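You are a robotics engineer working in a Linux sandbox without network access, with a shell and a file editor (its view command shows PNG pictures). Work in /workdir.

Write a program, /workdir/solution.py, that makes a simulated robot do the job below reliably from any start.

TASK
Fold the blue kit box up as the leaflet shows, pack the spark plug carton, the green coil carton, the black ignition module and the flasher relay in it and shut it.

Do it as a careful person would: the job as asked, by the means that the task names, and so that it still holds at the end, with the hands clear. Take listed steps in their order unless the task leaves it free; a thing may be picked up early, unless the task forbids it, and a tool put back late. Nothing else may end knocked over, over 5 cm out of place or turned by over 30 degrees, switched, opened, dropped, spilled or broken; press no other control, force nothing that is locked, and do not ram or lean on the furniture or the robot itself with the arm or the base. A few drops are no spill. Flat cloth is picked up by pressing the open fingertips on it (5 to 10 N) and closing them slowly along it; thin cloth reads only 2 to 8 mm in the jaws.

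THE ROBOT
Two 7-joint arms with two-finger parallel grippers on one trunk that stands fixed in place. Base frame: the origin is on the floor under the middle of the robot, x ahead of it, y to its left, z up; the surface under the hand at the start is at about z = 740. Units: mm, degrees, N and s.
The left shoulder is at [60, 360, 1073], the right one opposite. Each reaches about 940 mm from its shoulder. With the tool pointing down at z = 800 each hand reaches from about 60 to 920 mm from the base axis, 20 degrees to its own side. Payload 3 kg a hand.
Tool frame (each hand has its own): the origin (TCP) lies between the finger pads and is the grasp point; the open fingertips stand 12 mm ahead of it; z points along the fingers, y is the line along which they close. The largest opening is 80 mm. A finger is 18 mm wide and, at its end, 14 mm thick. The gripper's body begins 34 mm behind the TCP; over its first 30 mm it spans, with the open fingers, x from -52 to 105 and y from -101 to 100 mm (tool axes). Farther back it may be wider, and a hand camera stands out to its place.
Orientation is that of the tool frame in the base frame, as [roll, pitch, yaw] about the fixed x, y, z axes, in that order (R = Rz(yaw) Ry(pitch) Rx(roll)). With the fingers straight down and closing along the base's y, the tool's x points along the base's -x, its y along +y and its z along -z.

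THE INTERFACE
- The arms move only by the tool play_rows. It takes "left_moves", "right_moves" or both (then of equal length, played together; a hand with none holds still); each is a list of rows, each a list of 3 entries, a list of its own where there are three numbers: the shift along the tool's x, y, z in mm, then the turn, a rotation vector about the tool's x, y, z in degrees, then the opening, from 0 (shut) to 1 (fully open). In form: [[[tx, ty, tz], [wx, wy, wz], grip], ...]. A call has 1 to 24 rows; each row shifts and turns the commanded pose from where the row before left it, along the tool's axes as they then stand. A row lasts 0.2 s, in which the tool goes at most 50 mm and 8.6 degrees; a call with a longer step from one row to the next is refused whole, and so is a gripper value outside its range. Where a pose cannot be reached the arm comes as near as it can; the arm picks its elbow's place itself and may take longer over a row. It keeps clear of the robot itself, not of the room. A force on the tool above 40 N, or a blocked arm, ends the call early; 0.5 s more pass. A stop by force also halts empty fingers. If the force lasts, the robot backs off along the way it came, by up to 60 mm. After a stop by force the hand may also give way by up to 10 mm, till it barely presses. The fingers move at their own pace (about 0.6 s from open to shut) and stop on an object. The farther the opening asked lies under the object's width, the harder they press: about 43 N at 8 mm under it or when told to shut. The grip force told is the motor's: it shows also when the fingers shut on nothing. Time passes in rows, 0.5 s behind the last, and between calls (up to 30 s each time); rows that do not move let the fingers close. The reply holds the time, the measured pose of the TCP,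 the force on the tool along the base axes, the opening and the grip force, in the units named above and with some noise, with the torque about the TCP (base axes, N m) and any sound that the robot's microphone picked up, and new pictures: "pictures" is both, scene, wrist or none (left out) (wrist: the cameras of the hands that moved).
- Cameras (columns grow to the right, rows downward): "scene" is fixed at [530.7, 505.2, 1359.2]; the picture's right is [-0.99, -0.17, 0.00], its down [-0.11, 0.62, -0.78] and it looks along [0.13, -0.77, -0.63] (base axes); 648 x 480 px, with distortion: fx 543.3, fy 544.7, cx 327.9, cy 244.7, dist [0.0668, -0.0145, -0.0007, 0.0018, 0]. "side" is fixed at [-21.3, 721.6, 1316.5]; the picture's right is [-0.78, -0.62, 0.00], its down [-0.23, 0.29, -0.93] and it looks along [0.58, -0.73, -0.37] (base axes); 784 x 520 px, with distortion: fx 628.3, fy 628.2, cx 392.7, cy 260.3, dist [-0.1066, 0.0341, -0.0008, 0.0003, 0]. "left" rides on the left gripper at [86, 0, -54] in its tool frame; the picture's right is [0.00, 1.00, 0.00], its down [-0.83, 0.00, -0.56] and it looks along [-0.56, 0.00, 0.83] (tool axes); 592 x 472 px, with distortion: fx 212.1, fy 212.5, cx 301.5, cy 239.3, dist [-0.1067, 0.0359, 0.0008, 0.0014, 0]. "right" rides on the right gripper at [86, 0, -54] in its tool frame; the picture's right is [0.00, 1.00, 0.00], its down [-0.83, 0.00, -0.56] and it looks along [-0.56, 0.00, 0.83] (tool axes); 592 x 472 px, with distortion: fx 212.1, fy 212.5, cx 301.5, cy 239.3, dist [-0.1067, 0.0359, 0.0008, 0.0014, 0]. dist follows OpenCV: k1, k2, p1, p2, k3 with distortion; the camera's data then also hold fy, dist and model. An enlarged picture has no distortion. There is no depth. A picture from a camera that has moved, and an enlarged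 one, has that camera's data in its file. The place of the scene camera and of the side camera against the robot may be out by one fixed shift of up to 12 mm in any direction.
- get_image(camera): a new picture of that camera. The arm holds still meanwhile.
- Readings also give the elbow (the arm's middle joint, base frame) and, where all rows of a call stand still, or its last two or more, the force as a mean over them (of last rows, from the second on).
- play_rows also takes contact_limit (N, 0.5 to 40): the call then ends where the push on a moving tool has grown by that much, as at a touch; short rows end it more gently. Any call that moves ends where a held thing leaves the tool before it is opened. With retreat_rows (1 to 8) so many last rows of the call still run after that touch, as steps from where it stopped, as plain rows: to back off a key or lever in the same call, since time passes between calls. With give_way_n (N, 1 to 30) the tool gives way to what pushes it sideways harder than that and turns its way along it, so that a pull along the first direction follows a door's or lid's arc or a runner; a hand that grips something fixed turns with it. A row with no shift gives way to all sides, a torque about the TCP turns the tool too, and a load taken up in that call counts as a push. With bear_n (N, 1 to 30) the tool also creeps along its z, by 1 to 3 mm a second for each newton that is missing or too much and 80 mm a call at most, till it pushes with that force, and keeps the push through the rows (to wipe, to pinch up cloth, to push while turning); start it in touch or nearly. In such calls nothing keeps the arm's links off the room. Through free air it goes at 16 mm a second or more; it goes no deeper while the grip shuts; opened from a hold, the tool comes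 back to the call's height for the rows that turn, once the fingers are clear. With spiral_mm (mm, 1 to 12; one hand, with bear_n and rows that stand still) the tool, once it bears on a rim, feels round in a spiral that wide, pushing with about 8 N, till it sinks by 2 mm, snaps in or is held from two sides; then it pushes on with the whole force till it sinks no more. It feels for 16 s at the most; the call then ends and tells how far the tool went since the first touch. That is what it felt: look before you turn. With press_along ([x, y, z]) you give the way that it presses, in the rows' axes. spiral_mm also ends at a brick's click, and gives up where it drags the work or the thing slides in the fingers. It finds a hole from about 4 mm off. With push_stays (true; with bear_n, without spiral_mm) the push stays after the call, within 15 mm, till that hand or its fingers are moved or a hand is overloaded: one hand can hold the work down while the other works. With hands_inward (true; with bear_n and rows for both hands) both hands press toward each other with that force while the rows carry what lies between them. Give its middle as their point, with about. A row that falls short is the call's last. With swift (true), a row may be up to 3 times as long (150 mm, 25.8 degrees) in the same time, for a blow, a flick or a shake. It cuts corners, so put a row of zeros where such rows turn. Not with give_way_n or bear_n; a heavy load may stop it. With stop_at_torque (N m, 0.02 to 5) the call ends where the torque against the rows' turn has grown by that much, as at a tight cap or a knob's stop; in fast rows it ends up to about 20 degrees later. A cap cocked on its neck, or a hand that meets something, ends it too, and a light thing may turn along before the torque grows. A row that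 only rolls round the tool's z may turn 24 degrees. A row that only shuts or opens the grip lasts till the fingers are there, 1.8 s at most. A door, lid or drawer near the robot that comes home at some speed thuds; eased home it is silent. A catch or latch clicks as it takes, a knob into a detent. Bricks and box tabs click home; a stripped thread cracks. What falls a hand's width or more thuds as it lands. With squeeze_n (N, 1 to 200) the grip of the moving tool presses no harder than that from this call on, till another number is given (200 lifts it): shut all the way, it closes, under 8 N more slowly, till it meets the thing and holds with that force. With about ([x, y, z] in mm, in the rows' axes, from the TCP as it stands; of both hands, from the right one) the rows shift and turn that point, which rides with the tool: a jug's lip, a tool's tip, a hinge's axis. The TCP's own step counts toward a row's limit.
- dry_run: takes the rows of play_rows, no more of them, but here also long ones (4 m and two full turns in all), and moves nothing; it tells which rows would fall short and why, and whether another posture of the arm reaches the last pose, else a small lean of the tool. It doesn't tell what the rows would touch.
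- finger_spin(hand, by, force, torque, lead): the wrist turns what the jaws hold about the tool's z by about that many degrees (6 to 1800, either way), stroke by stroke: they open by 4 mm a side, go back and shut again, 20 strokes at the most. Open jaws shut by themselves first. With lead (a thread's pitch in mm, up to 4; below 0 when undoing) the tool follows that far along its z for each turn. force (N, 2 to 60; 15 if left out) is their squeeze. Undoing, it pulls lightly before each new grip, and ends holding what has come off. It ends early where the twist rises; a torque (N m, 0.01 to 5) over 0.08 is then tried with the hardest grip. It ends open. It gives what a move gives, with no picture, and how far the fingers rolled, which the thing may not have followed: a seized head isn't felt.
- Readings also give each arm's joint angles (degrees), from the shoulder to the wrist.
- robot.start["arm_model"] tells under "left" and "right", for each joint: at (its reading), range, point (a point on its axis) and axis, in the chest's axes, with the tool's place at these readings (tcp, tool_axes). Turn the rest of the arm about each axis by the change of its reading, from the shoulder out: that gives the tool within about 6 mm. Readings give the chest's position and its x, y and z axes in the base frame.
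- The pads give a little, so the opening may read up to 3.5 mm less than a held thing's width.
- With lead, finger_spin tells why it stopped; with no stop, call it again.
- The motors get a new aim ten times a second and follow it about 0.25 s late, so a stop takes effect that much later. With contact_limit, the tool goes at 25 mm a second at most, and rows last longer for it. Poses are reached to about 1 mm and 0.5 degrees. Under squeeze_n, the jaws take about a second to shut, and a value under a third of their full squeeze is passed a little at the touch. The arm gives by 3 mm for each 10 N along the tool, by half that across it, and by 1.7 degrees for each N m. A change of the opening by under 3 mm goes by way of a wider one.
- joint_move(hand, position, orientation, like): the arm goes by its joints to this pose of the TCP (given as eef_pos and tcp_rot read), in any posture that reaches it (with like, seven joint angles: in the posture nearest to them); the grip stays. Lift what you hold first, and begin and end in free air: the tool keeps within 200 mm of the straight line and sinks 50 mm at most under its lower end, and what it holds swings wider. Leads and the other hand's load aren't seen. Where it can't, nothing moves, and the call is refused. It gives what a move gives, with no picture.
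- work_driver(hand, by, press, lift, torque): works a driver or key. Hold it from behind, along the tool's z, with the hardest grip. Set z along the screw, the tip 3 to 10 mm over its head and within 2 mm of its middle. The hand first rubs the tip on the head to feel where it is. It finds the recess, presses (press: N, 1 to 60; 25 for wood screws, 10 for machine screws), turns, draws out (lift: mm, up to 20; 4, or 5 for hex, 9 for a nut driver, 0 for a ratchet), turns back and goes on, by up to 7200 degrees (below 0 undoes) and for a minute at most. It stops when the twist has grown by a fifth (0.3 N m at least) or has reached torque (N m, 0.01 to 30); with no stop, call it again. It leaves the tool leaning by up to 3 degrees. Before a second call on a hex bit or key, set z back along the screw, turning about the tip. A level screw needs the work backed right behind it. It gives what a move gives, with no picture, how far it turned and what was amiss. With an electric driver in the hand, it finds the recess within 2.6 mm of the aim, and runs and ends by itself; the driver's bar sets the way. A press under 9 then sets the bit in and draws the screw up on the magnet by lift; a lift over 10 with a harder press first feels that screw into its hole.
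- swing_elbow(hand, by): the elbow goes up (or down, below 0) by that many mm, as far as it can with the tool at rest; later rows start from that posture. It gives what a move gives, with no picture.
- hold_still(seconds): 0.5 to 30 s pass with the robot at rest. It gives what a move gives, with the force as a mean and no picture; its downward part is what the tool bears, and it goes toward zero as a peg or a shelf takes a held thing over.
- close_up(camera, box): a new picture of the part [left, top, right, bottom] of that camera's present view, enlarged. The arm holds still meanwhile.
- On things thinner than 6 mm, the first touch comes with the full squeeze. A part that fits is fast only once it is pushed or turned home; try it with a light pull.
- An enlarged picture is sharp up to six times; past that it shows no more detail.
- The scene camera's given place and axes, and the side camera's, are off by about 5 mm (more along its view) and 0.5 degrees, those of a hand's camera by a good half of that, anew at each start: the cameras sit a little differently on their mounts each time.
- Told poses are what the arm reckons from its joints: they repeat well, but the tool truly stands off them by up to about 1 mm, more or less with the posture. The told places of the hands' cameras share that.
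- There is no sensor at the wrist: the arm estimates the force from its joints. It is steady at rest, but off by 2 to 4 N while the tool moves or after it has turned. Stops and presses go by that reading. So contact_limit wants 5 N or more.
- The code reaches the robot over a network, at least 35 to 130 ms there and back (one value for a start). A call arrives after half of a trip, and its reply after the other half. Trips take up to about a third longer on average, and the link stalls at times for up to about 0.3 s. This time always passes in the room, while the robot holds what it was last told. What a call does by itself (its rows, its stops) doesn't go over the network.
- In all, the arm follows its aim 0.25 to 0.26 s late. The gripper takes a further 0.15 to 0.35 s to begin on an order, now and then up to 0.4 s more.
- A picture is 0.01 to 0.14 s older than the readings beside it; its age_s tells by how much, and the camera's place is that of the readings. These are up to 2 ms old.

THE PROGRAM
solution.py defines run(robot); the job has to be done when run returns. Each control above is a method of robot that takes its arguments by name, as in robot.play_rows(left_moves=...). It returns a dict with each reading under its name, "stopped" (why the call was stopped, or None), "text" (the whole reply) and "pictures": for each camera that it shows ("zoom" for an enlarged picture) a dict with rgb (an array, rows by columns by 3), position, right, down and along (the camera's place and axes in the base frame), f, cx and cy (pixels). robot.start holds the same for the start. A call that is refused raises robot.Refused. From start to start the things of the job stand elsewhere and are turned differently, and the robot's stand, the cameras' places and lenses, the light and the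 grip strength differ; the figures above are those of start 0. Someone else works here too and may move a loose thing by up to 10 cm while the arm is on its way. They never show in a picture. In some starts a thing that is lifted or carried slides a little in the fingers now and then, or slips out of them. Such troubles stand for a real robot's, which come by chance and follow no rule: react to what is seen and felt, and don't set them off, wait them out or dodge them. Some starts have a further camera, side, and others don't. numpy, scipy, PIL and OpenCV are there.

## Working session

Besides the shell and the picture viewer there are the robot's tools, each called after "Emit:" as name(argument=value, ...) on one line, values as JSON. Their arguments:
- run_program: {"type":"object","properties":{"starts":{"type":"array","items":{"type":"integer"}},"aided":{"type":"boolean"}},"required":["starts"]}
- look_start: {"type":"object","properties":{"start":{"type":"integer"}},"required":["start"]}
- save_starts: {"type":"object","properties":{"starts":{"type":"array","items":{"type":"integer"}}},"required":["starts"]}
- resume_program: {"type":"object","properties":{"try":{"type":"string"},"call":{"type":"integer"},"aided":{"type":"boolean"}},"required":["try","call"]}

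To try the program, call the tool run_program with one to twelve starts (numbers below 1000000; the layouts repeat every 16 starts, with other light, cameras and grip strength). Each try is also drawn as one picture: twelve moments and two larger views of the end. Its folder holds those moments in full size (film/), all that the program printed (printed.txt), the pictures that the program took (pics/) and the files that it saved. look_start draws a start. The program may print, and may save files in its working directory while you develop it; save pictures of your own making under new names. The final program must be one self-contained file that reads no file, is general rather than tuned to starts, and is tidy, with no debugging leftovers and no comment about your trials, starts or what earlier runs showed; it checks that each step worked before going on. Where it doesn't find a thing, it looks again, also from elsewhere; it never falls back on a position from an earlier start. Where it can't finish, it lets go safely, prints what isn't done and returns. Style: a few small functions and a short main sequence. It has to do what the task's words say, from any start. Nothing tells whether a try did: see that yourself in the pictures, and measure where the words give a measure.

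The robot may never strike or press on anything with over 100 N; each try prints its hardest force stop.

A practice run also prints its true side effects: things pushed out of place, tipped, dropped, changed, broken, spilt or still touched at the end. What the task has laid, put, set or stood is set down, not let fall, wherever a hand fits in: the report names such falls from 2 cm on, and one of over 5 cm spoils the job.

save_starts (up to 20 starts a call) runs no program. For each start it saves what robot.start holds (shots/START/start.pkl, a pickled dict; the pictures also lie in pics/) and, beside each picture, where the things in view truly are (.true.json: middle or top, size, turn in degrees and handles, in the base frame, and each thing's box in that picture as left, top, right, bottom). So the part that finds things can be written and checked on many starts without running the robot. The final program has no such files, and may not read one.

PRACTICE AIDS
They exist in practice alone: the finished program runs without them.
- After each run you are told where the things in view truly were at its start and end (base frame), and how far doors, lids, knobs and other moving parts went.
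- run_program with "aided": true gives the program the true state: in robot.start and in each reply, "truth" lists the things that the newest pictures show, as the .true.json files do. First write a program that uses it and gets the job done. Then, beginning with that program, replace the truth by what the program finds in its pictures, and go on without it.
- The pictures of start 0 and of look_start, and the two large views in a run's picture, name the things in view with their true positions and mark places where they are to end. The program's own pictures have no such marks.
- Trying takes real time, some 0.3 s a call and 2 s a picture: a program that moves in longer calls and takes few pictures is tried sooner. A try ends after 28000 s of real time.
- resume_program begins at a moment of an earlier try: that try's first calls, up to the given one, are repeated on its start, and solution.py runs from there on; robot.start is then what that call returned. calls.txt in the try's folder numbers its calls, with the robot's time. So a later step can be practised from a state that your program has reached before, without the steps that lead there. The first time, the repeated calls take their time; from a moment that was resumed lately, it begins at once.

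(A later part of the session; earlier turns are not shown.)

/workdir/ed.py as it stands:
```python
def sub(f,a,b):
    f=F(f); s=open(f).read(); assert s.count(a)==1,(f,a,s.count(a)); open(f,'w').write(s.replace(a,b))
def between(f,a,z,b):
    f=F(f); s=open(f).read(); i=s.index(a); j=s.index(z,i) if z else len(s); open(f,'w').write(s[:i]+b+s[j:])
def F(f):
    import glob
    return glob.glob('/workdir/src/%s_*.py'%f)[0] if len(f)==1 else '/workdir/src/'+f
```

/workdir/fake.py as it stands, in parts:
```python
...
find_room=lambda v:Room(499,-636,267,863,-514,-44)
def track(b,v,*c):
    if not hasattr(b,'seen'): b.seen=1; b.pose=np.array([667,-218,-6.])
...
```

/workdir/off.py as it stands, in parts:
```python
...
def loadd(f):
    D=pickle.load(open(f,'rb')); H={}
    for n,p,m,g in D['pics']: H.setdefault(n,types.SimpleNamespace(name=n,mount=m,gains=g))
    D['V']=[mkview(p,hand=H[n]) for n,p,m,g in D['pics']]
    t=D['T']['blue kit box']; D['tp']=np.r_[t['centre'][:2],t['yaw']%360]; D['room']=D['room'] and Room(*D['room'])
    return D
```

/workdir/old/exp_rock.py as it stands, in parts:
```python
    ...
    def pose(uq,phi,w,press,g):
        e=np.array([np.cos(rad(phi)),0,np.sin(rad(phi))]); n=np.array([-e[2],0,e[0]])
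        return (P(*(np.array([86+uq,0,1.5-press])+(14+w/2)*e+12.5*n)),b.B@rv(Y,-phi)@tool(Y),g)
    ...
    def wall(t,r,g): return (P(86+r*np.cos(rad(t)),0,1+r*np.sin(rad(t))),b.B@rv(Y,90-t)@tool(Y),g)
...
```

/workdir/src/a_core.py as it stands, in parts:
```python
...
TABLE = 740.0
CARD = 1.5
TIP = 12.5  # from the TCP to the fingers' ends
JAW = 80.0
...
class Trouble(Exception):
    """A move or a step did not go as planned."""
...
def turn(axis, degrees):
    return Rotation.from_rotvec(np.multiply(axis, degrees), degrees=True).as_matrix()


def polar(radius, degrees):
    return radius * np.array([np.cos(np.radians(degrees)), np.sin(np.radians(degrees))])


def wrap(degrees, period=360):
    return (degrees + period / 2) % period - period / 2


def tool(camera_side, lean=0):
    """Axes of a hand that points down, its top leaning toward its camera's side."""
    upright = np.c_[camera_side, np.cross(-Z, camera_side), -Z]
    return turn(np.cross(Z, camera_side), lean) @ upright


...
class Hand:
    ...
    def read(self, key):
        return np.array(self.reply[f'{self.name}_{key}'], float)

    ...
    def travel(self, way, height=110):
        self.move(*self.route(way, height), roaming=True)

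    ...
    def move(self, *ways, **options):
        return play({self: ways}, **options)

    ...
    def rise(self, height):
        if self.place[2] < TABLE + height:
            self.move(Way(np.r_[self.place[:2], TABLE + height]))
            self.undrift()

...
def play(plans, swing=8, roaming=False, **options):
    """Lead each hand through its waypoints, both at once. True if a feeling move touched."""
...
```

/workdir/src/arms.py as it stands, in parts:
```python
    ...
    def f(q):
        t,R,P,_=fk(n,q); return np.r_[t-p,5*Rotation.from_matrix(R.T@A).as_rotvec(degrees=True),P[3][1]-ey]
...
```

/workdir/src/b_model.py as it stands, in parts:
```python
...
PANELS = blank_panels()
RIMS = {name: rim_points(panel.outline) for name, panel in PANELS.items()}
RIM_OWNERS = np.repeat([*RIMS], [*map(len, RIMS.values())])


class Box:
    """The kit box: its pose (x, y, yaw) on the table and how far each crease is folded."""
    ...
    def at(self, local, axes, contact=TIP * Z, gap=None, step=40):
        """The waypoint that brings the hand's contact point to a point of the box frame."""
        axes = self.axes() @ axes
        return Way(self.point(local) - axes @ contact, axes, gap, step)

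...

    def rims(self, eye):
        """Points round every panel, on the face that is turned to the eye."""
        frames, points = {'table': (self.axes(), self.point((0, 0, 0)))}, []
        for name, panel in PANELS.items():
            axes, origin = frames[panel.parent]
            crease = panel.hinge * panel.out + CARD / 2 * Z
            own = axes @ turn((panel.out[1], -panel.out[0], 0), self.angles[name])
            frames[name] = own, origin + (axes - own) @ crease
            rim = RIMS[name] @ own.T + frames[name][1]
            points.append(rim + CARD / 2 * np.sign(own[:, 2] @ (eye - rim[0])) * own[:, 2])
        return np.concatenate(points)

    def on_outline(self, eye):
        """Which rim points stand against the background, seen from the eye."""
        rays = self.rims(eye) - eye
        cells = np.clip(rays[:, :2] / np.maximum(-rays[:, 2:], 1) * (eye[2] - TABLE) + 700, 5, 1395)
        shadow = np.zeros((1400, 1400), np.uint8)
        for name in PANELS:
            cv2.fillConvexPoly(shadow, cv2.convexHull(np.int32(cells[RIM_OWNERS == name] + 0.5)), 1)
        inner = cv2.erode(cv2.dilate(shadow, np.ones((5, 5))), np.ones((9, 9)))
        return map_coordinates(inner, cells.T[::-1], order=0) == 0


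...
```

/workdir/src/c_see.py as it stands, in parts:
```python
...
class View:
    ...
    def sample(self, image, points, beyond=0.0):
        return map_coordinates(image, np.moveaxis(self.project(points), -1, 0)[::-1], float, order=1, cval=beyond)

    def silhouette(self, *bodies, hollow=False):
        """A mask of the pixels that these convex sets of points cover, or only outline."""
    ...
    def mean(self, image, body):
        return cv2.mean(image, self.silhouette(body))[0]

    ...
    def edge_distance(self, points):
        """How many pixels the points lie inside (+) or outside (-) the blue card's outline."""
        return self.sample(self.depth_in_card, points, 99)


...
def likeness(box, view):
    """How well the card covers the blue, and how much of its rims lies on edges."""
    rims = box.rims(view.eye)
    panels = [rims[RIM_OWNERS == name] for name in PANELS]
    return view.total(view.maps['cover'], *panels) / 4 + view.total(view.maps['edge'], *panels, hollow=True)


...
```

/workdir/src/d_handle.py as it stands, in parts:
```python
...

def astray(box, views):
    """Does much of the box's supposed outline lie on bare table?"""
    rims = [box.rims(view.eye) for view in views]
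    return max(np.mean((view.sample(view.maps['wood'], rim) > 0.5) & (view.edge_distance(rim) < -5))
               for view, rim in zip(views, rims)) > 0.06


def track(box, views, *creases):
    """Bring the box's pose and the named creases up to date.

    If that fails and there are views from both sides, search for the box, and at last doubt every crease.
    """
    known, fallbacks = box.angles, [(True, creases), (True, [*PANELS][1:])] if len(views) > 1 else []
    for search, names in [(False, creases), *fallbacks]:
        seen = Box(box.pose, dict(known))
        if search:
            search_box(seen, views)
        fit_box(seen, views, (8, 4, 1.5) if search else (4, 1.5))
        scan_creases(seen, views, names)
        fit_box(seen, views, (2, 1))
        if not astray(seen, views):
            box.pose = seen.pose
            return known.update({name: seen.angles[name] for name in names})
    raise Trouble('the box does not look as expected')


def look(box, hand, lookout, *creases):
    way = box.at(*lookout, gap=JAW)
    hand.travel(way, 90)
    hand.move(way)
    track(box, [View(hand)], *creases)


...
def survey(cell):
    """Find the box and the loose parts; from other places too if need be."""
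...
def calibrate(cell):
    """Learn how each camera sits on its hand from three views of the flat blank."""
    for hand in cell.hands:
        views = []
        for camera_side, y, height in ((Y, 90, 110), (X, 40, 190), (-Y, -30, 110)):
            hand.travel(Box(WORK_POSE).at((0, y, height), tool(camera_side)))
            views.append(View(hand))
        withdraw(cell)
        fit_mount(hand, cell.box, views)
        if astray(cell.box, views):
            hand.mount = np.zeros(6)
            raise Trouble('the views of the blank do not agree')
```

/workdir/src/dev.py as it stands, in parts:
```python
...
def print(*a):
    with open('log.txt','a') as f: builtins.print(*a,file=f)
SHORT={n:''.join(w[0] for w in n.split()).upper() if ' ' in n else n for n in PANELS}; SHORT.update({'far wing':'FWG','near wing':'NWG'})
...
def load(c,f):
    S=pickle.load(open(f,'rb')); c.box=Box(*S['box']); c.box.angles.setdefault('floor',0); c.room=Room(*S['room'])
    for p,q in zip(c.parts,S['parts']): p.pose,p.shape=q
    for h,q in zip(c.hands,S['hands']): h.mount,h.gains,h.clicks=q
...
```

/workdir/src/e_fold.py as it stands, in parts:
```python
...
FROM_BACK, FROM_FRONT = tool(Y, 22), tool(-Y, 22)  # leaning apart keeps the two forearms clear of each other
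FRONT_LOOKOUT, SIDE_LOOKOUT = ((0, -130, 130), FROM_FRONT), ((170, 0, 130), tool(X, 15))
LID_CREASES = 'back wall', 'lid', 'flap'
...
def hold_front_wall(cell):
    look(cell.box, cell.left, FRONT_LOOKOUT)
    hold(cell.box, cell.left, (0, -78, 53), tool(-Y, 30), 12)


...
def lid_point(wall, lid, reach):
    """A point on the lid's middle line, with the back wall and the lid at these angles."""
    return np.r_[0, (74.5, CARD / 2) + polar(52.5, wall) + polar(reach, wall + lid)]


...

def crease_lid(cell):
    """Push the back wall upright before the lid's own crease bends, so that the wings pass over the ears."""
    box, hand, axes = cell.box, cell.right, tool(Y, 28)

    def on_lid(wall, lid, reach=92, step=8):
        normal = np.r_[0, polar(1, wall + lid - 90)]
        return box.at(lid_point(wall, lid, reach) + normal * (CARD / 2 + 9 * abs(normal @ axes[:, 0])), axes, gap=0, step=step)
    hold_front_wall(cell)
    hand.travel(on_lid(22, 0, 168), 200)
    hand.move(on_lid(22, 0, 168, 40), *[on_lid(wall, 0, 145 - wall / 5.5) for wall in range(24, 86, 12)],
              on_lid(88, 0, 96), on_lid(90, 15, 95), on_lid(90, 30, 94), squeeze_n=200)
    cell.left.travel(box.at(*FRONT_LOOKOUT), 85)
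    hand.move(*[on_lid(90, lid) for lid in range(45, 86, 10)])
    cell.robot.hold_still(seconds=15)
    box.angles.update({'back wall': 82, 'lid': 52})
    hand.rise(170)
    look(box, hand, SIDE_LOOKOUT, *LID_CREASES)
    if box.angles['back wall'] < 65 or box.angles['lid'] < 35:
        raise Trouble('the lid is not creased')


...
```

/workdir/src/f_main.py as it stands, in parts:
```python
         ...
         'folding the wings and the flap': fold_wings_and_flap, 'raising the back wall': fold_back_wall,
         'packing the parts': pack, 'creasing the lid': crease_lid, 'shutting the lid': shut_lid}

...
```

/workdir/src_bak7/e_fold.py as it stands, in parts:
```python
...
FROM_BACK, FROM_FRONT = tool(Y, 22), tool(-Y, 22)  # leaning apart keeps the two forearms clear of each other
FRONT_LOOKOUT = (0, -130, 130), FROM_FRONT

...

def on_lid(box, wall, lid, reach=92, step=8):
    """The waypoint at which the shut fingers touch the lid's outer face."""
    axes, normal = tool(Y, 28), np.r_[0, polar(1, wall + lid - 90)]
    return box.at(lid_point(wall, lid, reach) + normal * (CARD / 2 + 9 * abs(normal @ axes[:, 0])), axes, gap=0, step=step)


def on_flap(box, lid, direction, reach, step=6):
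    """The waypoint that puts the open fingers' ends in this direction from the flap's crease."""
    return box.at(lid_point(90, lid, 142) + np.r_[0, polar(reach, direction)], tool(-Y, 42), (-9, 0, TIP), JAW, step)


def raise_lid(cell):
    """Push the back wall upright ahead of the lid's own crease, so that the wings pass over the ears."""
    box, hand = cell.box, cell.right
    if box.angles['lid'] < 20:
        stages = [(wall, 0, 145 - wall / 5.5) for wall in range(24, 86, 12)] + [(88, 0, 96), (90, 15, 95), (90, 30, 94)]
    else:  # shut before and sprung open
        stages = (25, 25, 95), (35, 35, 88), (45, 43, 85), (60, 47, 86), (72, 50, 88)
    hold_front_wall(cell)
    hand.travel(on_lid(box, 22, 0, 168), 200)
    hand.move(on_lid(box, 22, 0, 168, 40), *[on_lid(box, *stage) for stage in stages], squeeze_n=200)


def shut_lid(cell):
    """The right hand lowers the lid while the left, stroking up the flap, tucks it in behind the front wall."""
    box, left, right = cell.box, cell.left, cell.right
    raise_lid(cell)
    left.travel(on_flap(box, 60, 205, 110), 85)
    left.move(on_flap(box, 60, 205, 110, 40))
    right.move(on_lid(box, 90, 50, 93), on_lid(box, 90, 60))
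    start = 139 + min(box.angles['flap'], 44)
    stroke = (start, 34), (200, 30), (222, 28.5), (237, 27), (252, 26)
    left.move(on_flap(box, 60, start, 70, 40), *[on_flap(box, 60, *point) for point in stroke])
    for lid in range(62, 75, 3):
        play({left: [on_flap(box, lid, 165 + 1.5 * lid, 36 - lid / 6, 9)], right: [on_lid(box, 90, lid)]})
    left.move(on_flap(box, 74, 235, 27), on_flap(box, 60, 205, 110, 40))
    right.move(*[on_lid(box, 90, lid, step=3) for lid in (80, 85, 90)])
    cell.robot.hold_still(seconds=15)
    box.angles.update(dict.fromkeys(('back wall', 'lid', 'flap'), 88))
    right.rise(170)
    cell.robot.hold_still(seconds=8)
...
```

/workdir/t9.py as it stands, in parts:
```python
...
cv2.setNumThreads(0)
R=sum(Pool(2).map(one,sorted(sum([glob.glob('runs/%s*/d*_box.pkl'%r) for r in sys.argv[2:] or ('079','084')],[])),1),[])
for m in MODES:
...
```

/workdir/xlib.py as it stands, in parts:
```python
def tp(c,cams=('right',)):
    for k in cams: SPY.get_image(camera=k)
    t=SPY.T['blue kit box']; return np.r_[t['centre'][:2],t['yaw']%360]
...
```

Emit:
resume_program(try="084_start12", call=789, aided=true)

```text
start 12: the program ran to its end; ended at 1249 s after 37 calls; force stops 0; side effects: none; picture: runs/088_start12/film.png
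truly, at the start (base frame, mm): blue kit box middle [693.0, -53.0, 741.0], turned -177.0 degrees; spark plug carton middle [773.0, -409.0, 752.0], turned 55.0 degrees; blue kit box inside top [693.0, -54.0, 742.0], turned -177.0 degrees; green coil carton middle [681.0, -592.0, 762.0], turned -145.0 degrees; black ignition module middle [713.0, 221.0, 751.0], turned -13.0 degrees; flasher relay middle [553.0, 165.0, 760.0], turned 101.0 degrees; blue kit box inner wall middle [685.0, 104.0, 741.0], turned to -0.0 degrees (shut 90.0, open 0.0); blue kit box wall top middle [686.0, 76.0, 741.0], turned to -0.0 degrees (shut 90.0, open 0.0); blue kit box front wall middle [688.0, 48.0, 741.0], turned to -0.0 degrees (shut 90.0, open 0.0); blue kit box right front ear middle [576.0, 43.0, 741.0], turned to -0.0 degrees (shut 90.0, open 0.0); blue kit box left front ear middle [799.0, 54.0, 741.0], turned to -0.0 degrees (shut 90.0, open 0.0); blue kit box right lid wing middle [600.0, -259.0, 741.0], turned to 0.0 degrees (shut 90.0, open 0.0); blue kit box right side middle [581.0, -58.0, 741.0], turned to -0.0 degrees (shut 90.0, open 0.0); blue kit box right back ear middle [586.0, -158.0, 741.0], turned to 0.0 degrees (shut 90.0, open 0.0); blue kit box left side middle [805.0, -47.0, 741.0], turned to -0.0 degrees (shut 90.0, open 0.0); blue kit box lid middle [702.0, -250.0, 741.0], turned to 0.0 degrees (shut 90.0, open 0.0)
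truly, at the end (base frame, mm): blue kit box middle [555.0, -83.0, 741.0], turned -177.0 degrees; spark plug carton middle [551.0, -130.0, 754.0], turned 2.0 degrees; blue kit box inside top [555.0, -84.0, 742.0], turned -177.0 degrees; green coil carton middle [609.0, -79.0, 764.0], turned -89.0 degrees; black ignition module middle [550.0, -62.0, 753.0], turned -87.0 degrees; flasher relay middle [500.0, -69.0, 762.0], turned 168.0 degrees; blue kit box right lid wing middle [477.0, -162.0, 851.0], turned to 91.0 degrees (shut 90.0, open 0.0); blue kit box wall top middle [551.0, -10.0, 793.0], turned to 90.9 degrees (shut 90.0, open 0.0); blue kit box right side middle [469.0, -87.0, 767.0], turned to 89.3 degrees (shut 90.0, open 0.0); blue kit box front wall middle [551.0, -8.0, 767.0], turned to 89.5 degrees (shut 90.0, open 0.0); blue kit box inner wall middle [552.0, -13.0, 767.0], turned to 88.3 degrees (shut 90.0, open 0.0); blue kit box right back ear middle [500.0, -158.0, 767.0], turned to 88.9 degrees (shut 90.0, open 0.0); blue kit box lid flap middle [558.0, -149.0, 933.0], turned to 44.4 degrees (shut 90.0, open 0.0); blue kit box lid middle [560.0, -179.0, 850.0], turned to 50.6 degrees (shut 90.0, open 0.0); blue kit box left side middle [641.0, -78.0, 767.0], turned to 89.3 degrees (shut 90.0, open 0.0); blue kit box back wall middle [559.0, -174.0, 761.0], turned to 49.3 degrees (shut 90.0, open 0.0)
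truly, parts that move: blue kit box inner wall turns from 90 (shut) to 0 (open) degrees: -0 at the start, -0 to 88.3 on the way, 88.3 at the end; blue kit box wall top turns from 90 (shut) to 0 (open) degrees: -0 at the start, -0 to 90.9 on the way, 90.9 at the end; blue kit box front wall turns from 90 (shut) to 0 (open) degrees: -0 at the start, -0 to 90 on the way, 89.5 at the end; blue kit box right front ear turns from 90 (shut) to 0 (open) degrees: -0 at the start, -0 to -0 on the way, -0 at the end; blue kit box left front ear turns from 90 (shut) to 0 (open) degrees: -0 at the start, -0 to 90.2 on the way, 89.6 at the end; blue kit box right lid wing turns from 90 (shut) to 0 (open) degrees: 0 at the start, 0 to 91.6 on the way, 91 at the end; blue kit box right side turns from 90 (shut) to 0 (open) degrees: -0 at the start, -0 to 89.3 on the way, 89.3 at the end; blue kit box right back ear turns from 90 (shut) to 0 (open) degrees: 0 at the start, 0 to 90.4 on the way, 88.9 at the end
```

```bash
cd /workdir && ./lf 088_start12 '' 60 200; sort -k2 -n runs/088_start12/arms.txt | head -3 | cut -c1-60
```

```text
 #5 t=1186 box lr [602. -101.2 178.9] err [1. -2.2 -0.1] BW=31/31 lid=8/-1 flap=40/45 NBE=89/90 NWG=93/92 FBE=91 FWG=92/91
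 #15 t=1198 box l [600.7 -99.9 179.7] err [-0.3 -0.9 0.7] BW=31 lid=8 flap=40/45 NBE=89/90 NWG=93/92 FBE=91/90 FWG=92
 #37 t=1249 box r [613.7 -85. 183. ] err [58.7 -2. 0. ] BW=35/49 lid=68/51 flap=76/44 NBE=89/89 NWG=93/91 FBE=91 FWG=92
Traceback (most recent call last):
 File "solution.py", line 1380, in run
 try: exp(c)
 ~~~^^^
 File "solution.py", line 1358, in exp
 crease_lid(c)
 ~~~~~~~~~~^^^
 File "solution.py", line 1161, in crease_lid
 raise Trouble('the lid is not creased')
<run_path>.Trouble: the lid is not creased

27 47 knob/plate door 239 p [601  35 875] [ 317  404 1270] [
28 47 knob/plate door 239 h [601  35 875] [ 317  404 1270] [
29 70 knob/knob door 205 p [601  35 874] [ 317  404 1270] [-
```

```bash
cd /workdir && python3 - <<'E'
from ed import *
between('e','def crease_lid(cell',None,'''def on_lid(box, wall, lid, reach=92, step=8):
    """The waypoint at which the shut fingers touch the lid's outer face."""
    axes, normal = tool(Y, 28), np.r_[0, polar(1, wall + lid - 90)]
    return box.at(lid_point(wall, lid, reach) + normal * (CARD / 2 + 9 * abs(normal @ axes[:, 0])), axes, gap=0, step=step)


def astride(box, lid, off=0, step=4):
    """The waypoint with one finger on the lid and the other behind the back wall, where it keeps the box from sliding."""
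    return box.at((0, 75 + off, 45 + off), turn(X, lid - 96) @ tool(X), (0, -JAW / 2, TIP), JAW, step)


def on_flap(box, lid, flap, reach, step=6):
    """The waypoint that puts the open fingers' ends on the flap, with the lid and the flap at these angles."""
    return box.at(lid_point(90, lid, 142) + np.r_[0, polar(reach, 90 + lid + flap)], tool(-Y, 42), (-9, 0, TIP), JAW, step)


def swing_lid(cell):
    """Push the back wall upright ahead of the lid's own crease, so that the wings pass over the ears."""
    box, hand = cell.box, cell.right
    if box.angles['lid'] < 20:
        stages = [(wall, 0, 145 - wall / 5.5) for wall in range(24, 86, 12)] + [(88, 0, 96), (90, 15, 95), (90, 30, 94)]
    else:  # shut before and sprung open
        stages = (25, 25, 95), (35, 38, 90), (49, 48, 90), (80, 50, 90)
    hold_front_wall(cell)
    hand.travel(on_lid(box, 22, 0, 168), 200)
    hand.move(on_lid(box, 22, 0, 168, 40), *[on_lid(box, *stage) for stage in stages], squeeze_n=200)
    box.angles.update({'back wall': 80, 'lid': 50})


def tuck_flap(box, left, right):
    """The right hand lowers the lid while the left, stroking up the flap, tucks it in behind the front wall."""
    aside = on_flap(box, 62, 53, 110, 40)
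    left.travel(aside, 85)
    left.move(aside)
    right.move(on_lid(box, 90, 50), on_lid(box, 90, 62))
    left.move(on_flap(box, 62, 15, 70, 40), *[on_flap(box, 62, *point) for point in ((15, 36), (33, 34), (50, 30))])
    right.move(on_lid(box, 90, 50), on_lid(box, 75, 0, step=30), astride(box, 45, 20, 30), astride(box, 45), astride(box, 62))
    left.move(*[on_flap(box, 62, *point) for point in ((72, 28.5), (87, 27), (100, 26))])
    for lid in range(63, 76, 3):
        play({left: [on_flap(box, lid, 80 + lid / 3, 36 - lid / 6, 9)], right: [astride(box, lid)]})
    left.move(on_flap(box, 75, 70, 27), aside)


def shut_lid(cell):
    box, hand = cell.box, cell.right
    swing_lid(cell)
    tuck_flap(box, cell.left, hand)
    hand.move(*[astride(box, lid, step=2) for lid in (80, 85, 90)])
    cell.robot.hold_still(seconds=15)
    box.angles.update(dict.fromkeys(LID_CREASES, 88))
    hand.move(astride(box, 70, 5), astride(box, 50, 40, 10), astride(box, 60, 110, 30))
    cell.robot.hold_still(seconds=8)
    hand.rise(250)
    look(box, hand, ((170, 0, 130), tool(X, 15)), *LID_CREASES)
    if box.angles['back wall'] + box.angles['lid'] < 174:
        raise Trouble('the lid has sprung open')
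''')
sub('e',"FRONT_LOOKOUT, SIDE_LOOKOUT = ((0, -130, 130), FROM_FRONT), ((170, 0, 130), tool(X, 15))","FRONT_LOOKOUT = (0, -130, 130), FROM_FRONT")
sub('f',"'creasing the lid': crease_lid, ","")
E
cat > x1.py <<'E'
def exp(c):
    load(c,'/workdir/runs/084_start12/state9.pkl'); c.parts=[]; survey(c); box,left,right=c.box,c.left,c.right
    def R(tag):
        p=tp(c,('left','scene','right')); print(tag,p,' '.join('%s=%.0f'%(SHORT[n],SPY.fresh[n]['now']) for n in ('back wall','lid','flap') if n in SPY.fresh),left.read('ft_force'),right.read('ft_force'))
    g=globals(); P=play; T=tuck_flap
    def pl(*a,**k):
        r=P(*a,**k); R(''.join(h.name[0] for h in a[0])); return r
    def tf(*a):
        g['play']=pl; T(*a); g['play']=P
    g['tuck_flap']=tf
    shut_lid(c); R('end')
E
./mx x1.py
```

```text
(no output)
```

Emit:
resume_program(try="084_start12", call=789, aided=true)

```text
start 12: the program ran to its end; ended at 1292 s after 96 calls; force stops 0; side effects: none; picture: runs/089_start12/film.png
truly, at the start (base frame, mm): blue kit box middle [693.0, -53.0, 741.0], turned -177.0 degrees; spark plug carton middle [773.0, -409.0, 752.0], turned 55.0 degrees; blue kit box inside top [693.0, -54.0, 742.0], turned -177.0 degrees; green coil carton middle [681.0, -592.0, 762.0], turned -145.0 degrees; black ignition module middle [713.0, 221.0, 751.0], turned -13.0 degrees; flasher relay middle [553.0, 165.0, 760.0], turned 101.0 degrees; blue kit box inner wall middle [685.0, 104.0, 741.0], turned to -0.0 degrees (shut 90.0, open 0.0); blue kit box wall top middle [686.0, 76.0, 741.0], turned to -0.0 degrees (shut 90.0, open 0.0); blue kit box front wall middle [688.0, 48.0, 741.0], turned to -0.0 degrees (shut 90.0, open 0.0); blue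 kit box right front ear middle [576.0, 43.0, 741.0], turned to -0.0 degrees (shut 90.0, open 0.0); blue kit box left front ear middle [799.0, 54.0, 741.0], turned to -0.0 degrees (shut 90.0, open 0.0); blue kit box right lid wing middle [600.0, -259.0, 741.0], turned to 0.0 degrees (shut 90.0, open 0.0); blue kit box right side middle [581.0, -58.0, 741.0], turned to -0.0 degrees (shut 90.0, open 0.0); blue kit box right back ear middle [586.0, -158.0, 741.0], turned to 0.0 degrees (shut 90.0, open 0.0); blue kit box left side middle [805.0, -47.0, 741.0], turned to -0.0 degrees (shut 90.0, open 0.0); blue kit box lid middle [702.0, -250.0, 741.0], turned to 0.0 degrees (shut 90.0, open 0.0)
truly, at the end (base frame, mm): blue kit box middle [603.0, -97.0, 741.0], turned 180.0 degrees; spark plug carton middle [595.0, -144.0, 754.0], turned 0.0 degrees; green coil carton middle [656.0, -96.0, 764.0], turned -92.0 degrees; black ignition module middle [601.0, -77.0, 753.0], turned -90.0 degrees; flasher relay middle [549.0, -80.0, 762.0], turned 165.0 degrees; blue kit box wall top middle [604.0, -24.0, 793.0], turned to 90.8 degrees (shut 90.0, open 0.0); blue kit box front wall middle [604.0, -22.0, 767.0], turned to 89.5 degrees (shut 90.0, open 0.0); blue kit box inner wall middle [604.0, -27.0, 767.0], turned to 88.4 degrees (shut 90.0, open 0.0); blue kit box lid flap middle [604.0, -31.0, 770.0], turned to 87.0 degrees (shut 90.0, open 0.0); blue kit box right lid wing middle [521.0, -99.0, 772.0], turned to 91.3 degrees (shut 90.0, open 0.0); blue kit box right side middle [517.0, -97.0, 767.0], turned to 89.3 degrees (shut 90.0, open 0.0); blue kit box lid middle [603.0, -103.0, 792.0], turned to 92.8 degrees (shut 90.0, open 0.0); blue kit box right back ear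 middle [544.0, -169.0, 767.0], turned to 89.5 degrees (shut 90.0, open 0.0); blue kit box left lid wing middle [685.0, -100.0, 772.0], turned to 90.9 degrees (shut 90.0, open 0.0); blue kit box left side middle [689.0, -98.0, 767.0], turned to 89.3 degrees (shut 90.0, open 0.0); blue kit box back wall middle [603.0, -173.0, 767.0], turned to 87.7 degrees (shut 90.0, open 0.0)
truly, parts that move: blue kit box inner wall turns from 90 (shut) to 0 (open) degrees: -0 at the start, -0 to 88.4 on the way, 88.4 at the end; blue kit box wall top turns from 90 (shut) to 0 (open) degrees: -0 at the start, -0 to 90.9 on the way, 90.8 at the end; blue kit box front wall turns from 90 (shut) to 0 (open) degrees: -0 at the start, -0 to 89.5 on the way, 89.5 at the end; blue kit box right front ear turns from 90 (shut) to 0 (open) degrees: -0 at the start, -0 to 89.6 on the way, 89.6 at the end; blue kit box left front ear turns from 90 (shut) to 0 (open) degrees: -0 at the start, -0 to 89.6 on the way, 89.6 at the end; blue kit box right lid wing turns from 90 (shut) to 0 (open) degrees: 0 at the start, 0 to 91.6 on the way, 91.3 at the end; blue kit box right side turns from 90 (shut) to 0 (open) degrees: -0 at the start, -0 to 89.3 on the way, 89.3 at the end; blue kit box right back ear turns from 90 (shut) to 0 (open) degrees: 0 at the start, 0 to 90.4 on the way, 89.5 at the end
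```

```bash
cd /workdir && ./lf 089_start12 '' 60 200; sort -k2 -n runs/089_start12/arms.txt | head -3 | cut -c1-60;  sort -k5 -n runs/089_start12/arms.txt | head -1 | cut -c1-60
```

```text
 #5 t=1186 box lr [602.2 -101.3 178.8] err [1.2 -2.3 -0.2] BW=31/31 lid=8/-1 flap=40/45 NBE=89/90 NWG=93/92 FBE=91 FWG=92/91
 #15 t=1198 box l [600.8 -100.1 179.7] err [-0.2 -1.1 0.7] BW=31 lid=8 flap=40/45 NBE=89/90 NWG=93/92 FBE=91/90 FWG=92
l [602. -97. 179.] BW=90 lid=28 flap=45 [2.1 3. -1.9] [-1.9 -1.6 0.1]
l [602. -97. 179.] BW=90 lid=28 flap=45 [2.6 2.4 -1.6] [-1.9 -1.6 0.1]
r [602. -96. 180.] BW=90 lid=60 flap=44 [2.6 2.4 -1.6] [-0.9 1.6 -0.3]
l [602. -96. 180.] BW=90 lid=61 flap=62 [2.2 2.2 -0.8] [-0.9 1.6 -0.3]
r [602. -96. 180.] BW=89 lid=62 flap=61 [2.2 2.2 -0.8] [0.2 -0.3 1.5]
l [602. -96. 180.] BW=85 lid=66 flap=97 [1.9 5.4 -1.7] [0.2 -0.3 1.5]
lr [602. -96. 180.] BW=85 lid=67 flap=99 [2. 4.8 -2.6] [2.3 -3.2 2.2]
lr [602. -96. 180.] BW=86 lid=70 flap=101 [1.6 4.3 -1.5] [2.6 -1.8 3.2]
lr [602. -97. 180.] BW=86 lid=72 flap=100 [1.8 4.3 -1.7] [4.8 -2.5 3.3]
lr [603. -97. 180.] BW=87 lid=75 flap=103 [1.5 4.9 -2.8] [2.2 -0.9 1.5]
lr [603. -98. 180.] BW=87 lid=78 flap=104 [1.2 4.4 -1.1] [2.5 -0.4 2.8]
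l [603. -97. 180.] BW=87 lid=78 flap=94 [1.7 2.6 -1.9] [2.5 -0.4 2.8]
 #93 t=1291 box r [602.4 -96.8 179.7] err [-0.6 0.2 -0.3] BW=89/88 lid=92/93 flap=64/87 NBE=89/90 NWG=93/91 FBE=91 FWG=92/91
end [603. -97. 180.] BW=88 lid=93 flap=87 [1.7 2.6 -1.9] [3.1 -0.1 -0.6]
43 64 fing/fing door 224 p [602  -5 852] [ 329  368 1259] [-
72 64 knob/hand door 251 p [601 -21 810] [ 348  357 1225] [-
68 70 knob/hand door 245 p [601 -22 816] [ 345  356 1231] [-
19 311 knob/hand door 77 p [601 -23 807] [ 359  384 1200] [-
```

```bash
cd /workdir && sed -i 's#/workdir/runs/084_start12/state9.pkl#/workdir/runs/086_start12/state9.pkl#' x1.py && ./mx x1.py
```

```text
(no output)
```

Emit:
resume_program(try="086_start12", call=834, aided=true)

```text
start 12: the program ran to its end; ended at 1391 s after 107 calls; force stops 0; side effects: none; picture: runs/090_start12/film.png
truly, at the start (base frame, mm): blue kit box middle [693.0, -53.0, 741.0], turned -177.0 degrees; spark plug carton middle [773.0, -409.0, 752.0], turned 55.0 degrees; blue kit box inside top [693.0, -54.0, 742.0], turned -177.0 degrees; green coil carton middle [681.0, -592.0, 762.0], turned -145.0 degrees; black ignition module middle [713.0, 221.0, 751.0], turned -13.0 degrees; flasher relay middle [553.0, 165.0, 760.0], turned 101.0 degrees; blue kit box inner wall middle [685.0, 104.0, 741.0], turned to -0.0 degrees (shut 90.0, open 0.0); blue kit box wall top middle [686.0, 76.0, 741.0], turned to -0.0 degrees (shut 90.0, open 0.0); blue kit box front wall middle [688.0, 48.0, 741.0], turned to -0.0 degrees (shut 90.0, open 0.0); blue kit box right front ear middle [576.0, 43.0, 741.0], turned to -0.0 degrees (shut 90.0, open 0.0); blue kit box left front ear middle [799.0, 54.0, 741.0],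 turned to -0.0 degrees (shut 90.0, open 0.0); blue kit box right lid wing middle [600.0, -259.0, 741.0], turned to 0.0 degrees (shut 90.0, open 0.0); blue kit box right side middle [581.0, -58.0, 741.0], turned to -0.0 degrees (shut 90.0, open 0.0); blue kit box right back ear middle [586.0, -158.0, 741.0], turned to 0.0 degrees (shut 90.0, open 0.0); blue kit box left side middle [805.0, -47.0, 741.0], turned to -0.0 degrees (shut 90.0, open 0.0); blue kit box lid middle [702.0, -250.0, 741.0], turned to 0.0 degrees (shut 90.0, open 0.0)
truly, at the end (base frame, mm): blue kit box middle [603.0, -95.0, 741.0], turned -180.0 degrees; spark plug carton middle [595.0, -141.0, 754.0], turned 0.0 degrees; green coil carton middle [655.0, -92.0, 764.0], turned -91.0 degrees; black ignition module middle [601.0, -75.0, 753.0], turned -89.0 degrees; flasher relay middle [549.0, -79.0, 762.0], turned 166.0 degrees; blue kit box wall top middle [602.0, -22.0, 793.0], turned to 90.8 degrees (shut 90.0, open 0.0); blue kit box front wall middle [602.0, -20.0, 767.0], turned to 89.5 degrees (shut 90.0, open 0.0); blue kit box inner wall middle [602.0, -25.0, 767.0], turned to 88.4 degrees (shut 90.0, open 0.0); blue kit box lid flap middle [602.0, -28.0, 769.0], turned to 86.6 degrees (shut 90.0, open 0.0); blue kit box right lid wing middle [520.0, -97.0, 771.0], turned to 90.9 degrees (shut 90.0, open 0.0); blue kit box right side middle [516.0, -95.0, 767.0], turned to 89.4 degrees (shut 90.0, open 0.0); blue kit box lid middle [603.0, -100.0, 792.0], turned to 93.2 degrees (shut 90.0, open 0.0); blue kit box right back ear middle [545.0, -167.0, 767.0], turned to 89.5 degrees (shut 90.0, open 0.0); blue kit box left lid wing middle [685.0, -96.0, 771.0], turned to 90.5 degrees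 (shut 90.0, open 0.0); blue kit box left side middle [689.0, -94.0, 767.0], turned to 89.4 degrees (shut 90.0, open 0.0); blue kit box back wall middle [603.0, -170.0, 767.0], turned to 87.7 degrees (shut 90.0, open 0.0)
truly, parts that move: blue kit box inner wall turns from 90 (shut) to 0 (open) degrees: -0 at the start, -0 to 88.4 on the way, 88.4 at the end; blue kit box wall top turns from 90 (shut) to 0 (open) degrees: -0 at the start, -0 to 90.9 on the way, 90.8 at the end; blue kit box front wall turns from 90 (shut) to 0 (open) degrees: -0 at the start, -0 to 89.9 on the way, 89.5 at the end; blue kit box right front ear turns from 90 (shut) to 0 (open) degrees: -0 at the start, -0 to 89.6 on the way, 89.6 at the end; blue kit box left front ear turns from 90 (shut) to 0 (open) degrees: -0 at the start, -0 to 89.8 on the way, 89.6 at the end; blue kit box right lid wing turns from 90 (shut) to 0 (open) degrees: 0 at the start, 0 to 91.6 on the way, 90.9 at the end; blue kit box right side turns from 90 (shut) to 0 (open) degrees: -0 at the start, -0 to 89.4 on the way, 89.4 at the end; blue kit box right back ear turns from 90 (shut) to 0 (open) degrees: 0 at the start, 0 to 90.4 on the way, 89.5 at the end
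```

Emit:
resume_program(try="088_start12", call=826, aided=true)

```text
start 12: the program ran to its end; ended at 1278 s after 20 calls; force stops 0; side effects: none; picture: runs/091_start12/film.png
truly, at the start (base frame, mm): blue kit box middle [693.0, -53.0, 741.0], turned -177.0 degrees; spark plug carton middle [773.0, -409.0, 752.0], turned 55.0 degrees; blue kit box inside top [693.0, -54.0, 742.0], turned -177.0 degrees; green coil carton middle [681.0, -592.0, 762.0], turned -145.0 degrees; black ignition module middle [713.0, 221.0, 751.0], turned -13.0 degrees; flasher relay middle [553.0, 165.0, 760.0], turned 101.0 degrees; blue kit box inner wall middle [685.0, 104.0, 741.0], turned to -0.0 degrees (shut 90.0, open 0.0); blue kit box wall top middle [686.0, 76.0, 741.0], turned to -0.0 degrees (shut 90.0, open 0.0); blue kit box front wall middle [688.0, 48.0, 741.0], turned to -0.0 degrees (shut 90.0, open 0.0); blue kit box right front ear middle [576.0, 43.0, 741.0], turned to -0.0 degrees (shut 90.0, open 0.0); blue kit box left front ear middle [799.0, 54.0, 741.0], turned to -0.0 degrees (shut 90.0, open 0.0); blue kit box right lid wing middle [600.0, -259.0, 741.0], turned to 0.0 degrees (shut 90.0, open 0.0); blue kit box right side middle [581.0, -58.0, 741.0], turned to -0.0 degrees (shut 90.0, open 0.0); blue kit box right back ear middle [586.0, -158.0, 741.0], turned to 0.0 degrees (shut 90.0, open 0.0); blue kit box left side middle [805.0, -47.0, 741.0], turned to -0.0 degrees (shut 90.0, open 0.0); blue kit box lid middle [702.0, -250.0, 741.0], turned to 0.0 degrees (shut 90.0, open 0.0)
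truly, at the end (base frame, mm): blue kit box middle [559.0, -86.0, 741.0], turned -175.0 degrees; spark plug carton middle [556.0, -133.0, 754.0], turned 5.0 degrees; blue kit box inside top [559.0, -87.0, 742.0], turned -175.0 degrees; green coil carton middle [612.0, -80.0, 764.0], turned -86.0 degrees; black ignition module middle [552.0, -66.0, 753.0], turned -84.0 degrees; flasher relay middle [503.0, -75.0, 762.0], turned 171.0 degrees; blue kit box left side middle [644.0, -78.0, 767.0], turned to 89.3 degrees (shut 90.0, open 0.0); blue kit box left lid wing middle [652.0, -201.0, 847.0], turned to 90.8 degrees (shut 90.0, open 0.0); blue kit box left back ear middle [624.0, -153.0, 767.0], turned to 88.8 degrees (shut 90.0, open 0.0); blue kit box wall top middle [552.0, -14.0, 793.0], turned to 90.9 degrees (shut 90.0, open 0.0); blue kit box lid flap middle [573.0, -245.0, 925.0], turned to 34.7 degrees (shut 90.0, open 0.0); blue kit box front wall middle [552.0, -11.0, 767.0], turned to 89.5 degrees (shut 90.0, open 0.0); blue kit box lid middle [572.0, -227.0, 837.0], turned to 36.6 degrees (shut 90.0, open 0.0); blue kit box back wall middle [568.0, -182.0, 756.0], turned to 33.9 degrees (shut 90.0, open 0.0); blue kit box right back ear middle [507.0, -164.0, 767.0], turned to 88.9 degrees (shut 90.0, open 0.0); box leaflet middle [945.0, -96.0, 873.0], turned -88.0 degrees
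truly, parts that move: blue kit box inner wall turns from 90 (shut) to 0 (open) degrees: -0 at the start, -0 to 88.4 on the way, 88.4 at the end; blue kit box wall top turns from 90 (shut) to 0 (open) degrees: -0 at the start, -0 to 90.9 on the way, 90.9 at the end; blue kit box front wall turns from 90 (shut) to 0 (open) degrees: -0 at the start, -0 to 90 on the way, 89.5 at the end; blue kit box right front ear turns from 90 (shut) to 0 (open) degrees: -0 at the start, -0 to -0 on the way, -0 at the end; blue kit box left front ear turns from 90 (shut) to 0 (open) degrees: -0 at the start, -0 to 90.2 on the way, 89.6 at the end; blue kit box right lid wing turns from 90 (shut) to 0 (open) degrees: 0 at the start, 0 to 91.6 on the way, 91.5 at the end; blue kit box right side turns from 90 (shut) to 0 (open) degrees: -0 at the start, -0 to 89.3 on the way, 89.3 at the end; blue kit box right back ear turns from 90 (shut) to 0 (open) degrees: 0 at the start, 0 to 90.4 on the way, 88.9 at the end
```

```bash
cd /workdir && for r in 090 091; do ./lf ${r}_start12 '' 60 130 | sed -E 's/\] \[.*//; s/NBE.*//'; sort -k2 -n runs/${r}_start12/arms.txt | head -1 | cut -c1-60; done
```

```text
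 #18 t=1290 box lr [602.6 -91. 179.6] err [0.6 5. -0.4] BW=82/82 lid=55/55 flap=36/35 
 #27 t=1301 box l [602.3 -97.1 180.4] err [0.3 -1.1 0.4] BW=82/82 lid=55/55 flap=36/35 
l [603. -96. 180.] BW=82 lid=55 flap=46 [0.5 1.7 -2.3
l [603. -96. 180.] BW=82 lid=55 flap=46 [1.4 1.7 -2.4
r [603. -96. 180.] BW=85 lid=68 flap=46 [1.4 1.7 -2.4
l [603. -96. 180.] BW=85 lid=68 flap=51 [1.3 2.8 -1.6
r [603. -94. 180.] BW=85 lid=67 flap=55 [1.3 2.8 -1.6
l [602. -94. 180.] BW=85 lid=66 flap=96 [1.7 5.1 -3.5
lr [603. -94. 180.] BW=85 lid=67 flap=97 [1.4 4.2 -3.1
lr [602. -94. 180.] BW=86 lid=70 flap=99 [1.3 4.7 -2.2
lr [602. -95. 180.] BW=86 lid=73 flap=100 [2.2 5.4 -1.2
lr [603. -95. 180.] BW=86 lid=76 flap=100 [1.6 4.2 -1.6
lr [603. -95. 180.] BW=87 lid=78 flap=101 [1. 4.4 -1.8
l [603. -95. 180.] BW=87 lid=79 flap=94 [2.2 1.7 -1.2
 #104 t=1389 box r [601.4 -92.6 180.4] err [-1.6 2.4 0.4] BW=87/88 lid=93/93 flap=64/87 
end [603. -95. 180.] BW=88 lid=93 flap=87 [2.2 1.7 -1.2
84 64 knob/hand door 249 p [601 -18 810] [ 347  359 1226] [-
 #14 t=1263 box lr [575.6 -98.2 95.5] err [16.6 -12.2 -89.5] BW=82/34 lid=55/37 flap=36/35 
 #20 t=1278 None ['left hand out of reach, approached as far as the arm can: row 4 (row 4: the arm is stretched; short by 8.0 mm a

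 swing_lid(cell)
 ~~~~~~~~~^^^^^^
 File "solution.py", line 1166, in swing_lid
 hold_front_wall(cell)
 ~~~~~~~~~~~~~~~^^^^^^
 File "solution.py", line 1081, in hold_front_wall
 look(cell.box, cell.left, FRONT_LOOKOUT)
 ~~~~^^^^^^^^^^^^^^^^^^^^^^^^^^^^^^^^^^^^
 File "solution.py", line 594, in look
 hand.travel(way, 90)
 ~~~~~~~~~~~^^^^^^^^^
 File "solution.py", line 119, in travel
 self.move(*self.route(way, height), roaming=True)
 ~~~~~~~~~^^^^^^^^^^^^^^^^^^^^^^^^^^^^^^^^^^^^^^^^
 File "solution.py", line 154, in move
 return play({self: ways}, **options)
 File "solution.py", line 190, in play
 raise Trouble(fault)
<run_path>.Trouble: out of reach

1 203 hand/hand door 131 p [593 104 926] [ 241  382 1344] [-
```

```bash
cd /workdir && nproc && cat > t10.py <<'E'
exec(open('off.py').read())
from multiprocessing import Pool
def stats(box,v):
    rims=box.rims(v.eye); mask=v.silhouette(*[rims[RIM_OWNERS==n] for n in PANELS])
    ring=cv2.dilate(mask,np.ones((25,25)))-cv2.dilate(mask,np.ones((19,19)))
    return np.mean((v.sample(v.maps['wood'], rims) > 0.5) & (v.edge_distance(rims) < -5)), cv2.mean(v.maps['card'],ring)[0], (v.maps['card']*ring).sum()
def one(f):
    D=loadd(f); c=Box(D['pose'],dict(D['angles'])); ok=True
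    try: track(c,D['V'],*D['creases'])
    except Trouble: ok=False
    e=np.r_[c.pose[:2]-D['tp'][:2],wrap(c.pose[2]-D['tp'][2])]
    ae=max([abs(c.angles[k]-D['T'][k]['now']) for k in PANELS if k in D.get('fresh',())]+[0])
    return f[5:],ok,np.round(e),round(ae),np.max([stats(c,v) for v in D['V']],0),len(D['V'])
fs=sorted(sum([glob.glob('runs/%s*/d*_box.pkl'%r) for r in sys.argv[1:]],[]))
R=Pool(4).map(one,fs)
print(len(R))
for r in sorted(R,key=lambda r:-r[4][1])[:30]: print(*r)
print('bare')
for r in sorted([r for r in R if r[1]],key=lambda r:-r[4][0])[:6]: print(*r)
E
OMP_NUM_THREADS=1 python3 t10.py 079 084 086 088 089 090 091
```

```text
2
512
088_start12/d0037_box.pkl True [59. -2.  0.] 31 [   0.04    0.45 1085.  ] 1
084_start4/d0384_box.pkl False [-31. -65. -19.] 104 [   0.15    0.44 1669.  ] 1
091_start12/d0014_box.pkl True [ 17. -12. -89.] 48 [  0.06   0.44 726.  ] 2
084_start4/d0452_box.pkl False [-34. -55. -19.] 104 [   0.09    0.42 1595.  ] 1
084_start4/d0516_box.pkl False [-34. -52. -18.] 104 [   0.11    0.41 1570.  ] 1
084_start12/d0838_box.pkl False [  -2. -174.   -0.] 58 [  0.48   0.3  529.  ] 1
084_start12/d0859_box.pkl True [ 5. -3. -0.] 50 [  0.01   0.26 533.  ] 2
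084_start12/d0975_box.pkl False [-1.  2. -0.] 58 [  0.05   0.16 402.  ] 2
084_start12/d0916_box.pkl False [-0.  1.  1.] 54 [  0.06   0.15 365.  ] 2
086_start12/d0174_box.pkl True [-0.  2.  0.] 3 [  0.     0.08 194.  ] 1
084_start12/d0898_box.pkl True [-0.  1.  1.] 55 [  0.01   0.06 157.  ] 1
084_start14/d0200_box.pkl True [-0.  0.  1.] 117 [  0.01   0.06 211.  ] 1
084_start14/d0243_box.pkl True [-1.  0.  0.] 117 [  0.     0.05 211.  ] 1
084_start12/d0955_box.pkl True [-1.  2. -0.] 58 [  0.06   0.05 151.  ] 1
084_start12/d1014_box.pkl True [-0.  1.  1.] 89 [  0.03   0.05 140.  ] 1
086_start12/d0108_box.pkl True [-0.  2.  0.] 3 [  0.     0.05 123.  ] 1
084_start12/d0710_box.pkl True [ 1. -2. -0.] 8 [  0.03   0.05 105.  ] 2
086_start12/d0005_box.pkl True [ 1. -2. -0.] 8 [  0.03   0.04 100.  ] 2
084_start12/d0794_box.pkl True [ 1. -2. -0.] 8 [ 0.03  0.04 96.  ] 2
089_start12/d0005_box.pkl True [ 1. -2. -0.] 8 [ 0.02  0.04 94.  ] 2
084_start12/d0757_box.pkl True [ 1. -2. -0.] 8 [ 0.03  0.04 90.  ] 2
090_start12/d0018_box.pkl True [ 1.  5. -0.] 2 [ 0.02  0.04 74.  ] 2
086_start12/d0063_box.pkl True [ 1.  5. -0.] 2 [ 0.01  0.04 72.  ] 2
088_start12/d0005_box.pkl True [ 1. -2. -0.] 8 [ 0.03  0.04 82.  ] 2
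084_start12/d0686_box.pkl True [ 1. -2. -0.] 8 [ 0.03  0.04 81.  ] 2
084_start12/d0785_box.pkl True [ 1. -2. -0.] 8 [ 0.03  0.04 81.  ] 2
084_start12/d0734_box.pkl True [ 1. -2. -0.] 8 [ 0.03  0.04 81.  ] 2
084_start12/d0628_box.pkl True [ 1. -2.  0.] 8 [ 0.03  0.03 80.  ] 2
084_start14/d0038_box.pkl True [-3.  3.  1.] 0 [ 0.    0.03 74.  ] 2
084_start12/d0660_box.pkl True [ 1. -2. -0.] 8 [ 0.03  0.03 79.  ] 2
bare
091_start12/d0014_box.pkl True [ 17. -12. -89.] 48 [  0.06   0.44 726.  ] 2
084_start12/d0955_box.pkl True [-1.  2. -0.] 58 [  0.06   0.05 151.  ] 1
079_start2/d0035_box.pkl True [-1. -5. -0.] 0 [0.04 0.   0.  ] 2
088_start12/d0037_box.pkl True [59. -2.  0.] 31 [   0.04    0.45 1085.  ] 1
079_start2/d0105_box.pkl True [-1. -4. -0.] 0 [0.04 0.   0.  ] 2
079_start2/d0550_box.pkl True [ 2. -1. -1.] 8 [0.03 0.   0.  ] 2
```

```bash
cd /workdir && python3 - <<'E'
from ed import *
between('d','def astray(','def track(','''def astray(box, view):
    """Does much of the box's supposed outline lie on bare table, or much blue round about it?"""
    rims, cover = box.rims(view.eye), view.silhouette(*box.panels(view.eye))
    bare = (view.sample(view.maps['wood'], rims) > 0.5) & (view.edge_distance(rims) < -5)
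    ring = cv2.dilate(cover, np.ones((25, 25))) - cv2.dilate(cover, np.ones((19, 19)))
    return bare.mean() > 0.07 or cv2.mean(view.maps['card'], ring)[0] > 0.18


''')
sub('d',"if not astray(seen, views):","if not any(astray(seen, view) for view in views):")
sub('d',"if astray(cell.box, views):","if any(astray(cell.box, view) for view in views):")
sub('b','''    def rims(self, eye):
        """Points round every panel, on the face that is turned to the eye."""''','''    def panels(self, eye):
        """For each panel, points round the face that is turned to the eye."""''')
sub('b','''        return np.concatenate(points)
''','''        return points

    def rims(self, eye):
        return np.concatenate(self.panels(eye))
''')
between('b','''        rays = self.rims(eye) - eye''','        inner = cv2','''        shadow, cells = np.zeros((1400, 1400), np.uint8), []
        for rays in (rim - eye for rim in self.panels(eye)):
            cells.append(np.clip(rays[:, :2] / np.maximum(-rays[:, 2:], 1) * (eye[2] - TABLE) + 700, 5, 1395))
            cv2.fillConvexPoly(shadow, cv2.convexHull(np.int32(cells[-1] + 0.5)), 1)
''')
sub('b',"cells.T[::-1], order=0) == 0","np.concatenate(cells).T[::-1], order=0) == 0")
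sub('b',"RIM_OWNERS = np.repeat([*RIMS], [*map(len, RIMS.values())])\n","")
sub('c','''    rims = box.rims(view.eye)
    panels = [rims[RIM_OWNERS == name] for name in PANELS]
''','''    panels = box.panels(view.eye)
''')
E
grep -n RIM_OWNERS src/*.py; python3 fake.py 2>&1 | tail -3; ./mk 0 99 "" 4
```

```text
377 [ 590. -110.  180.] []
```

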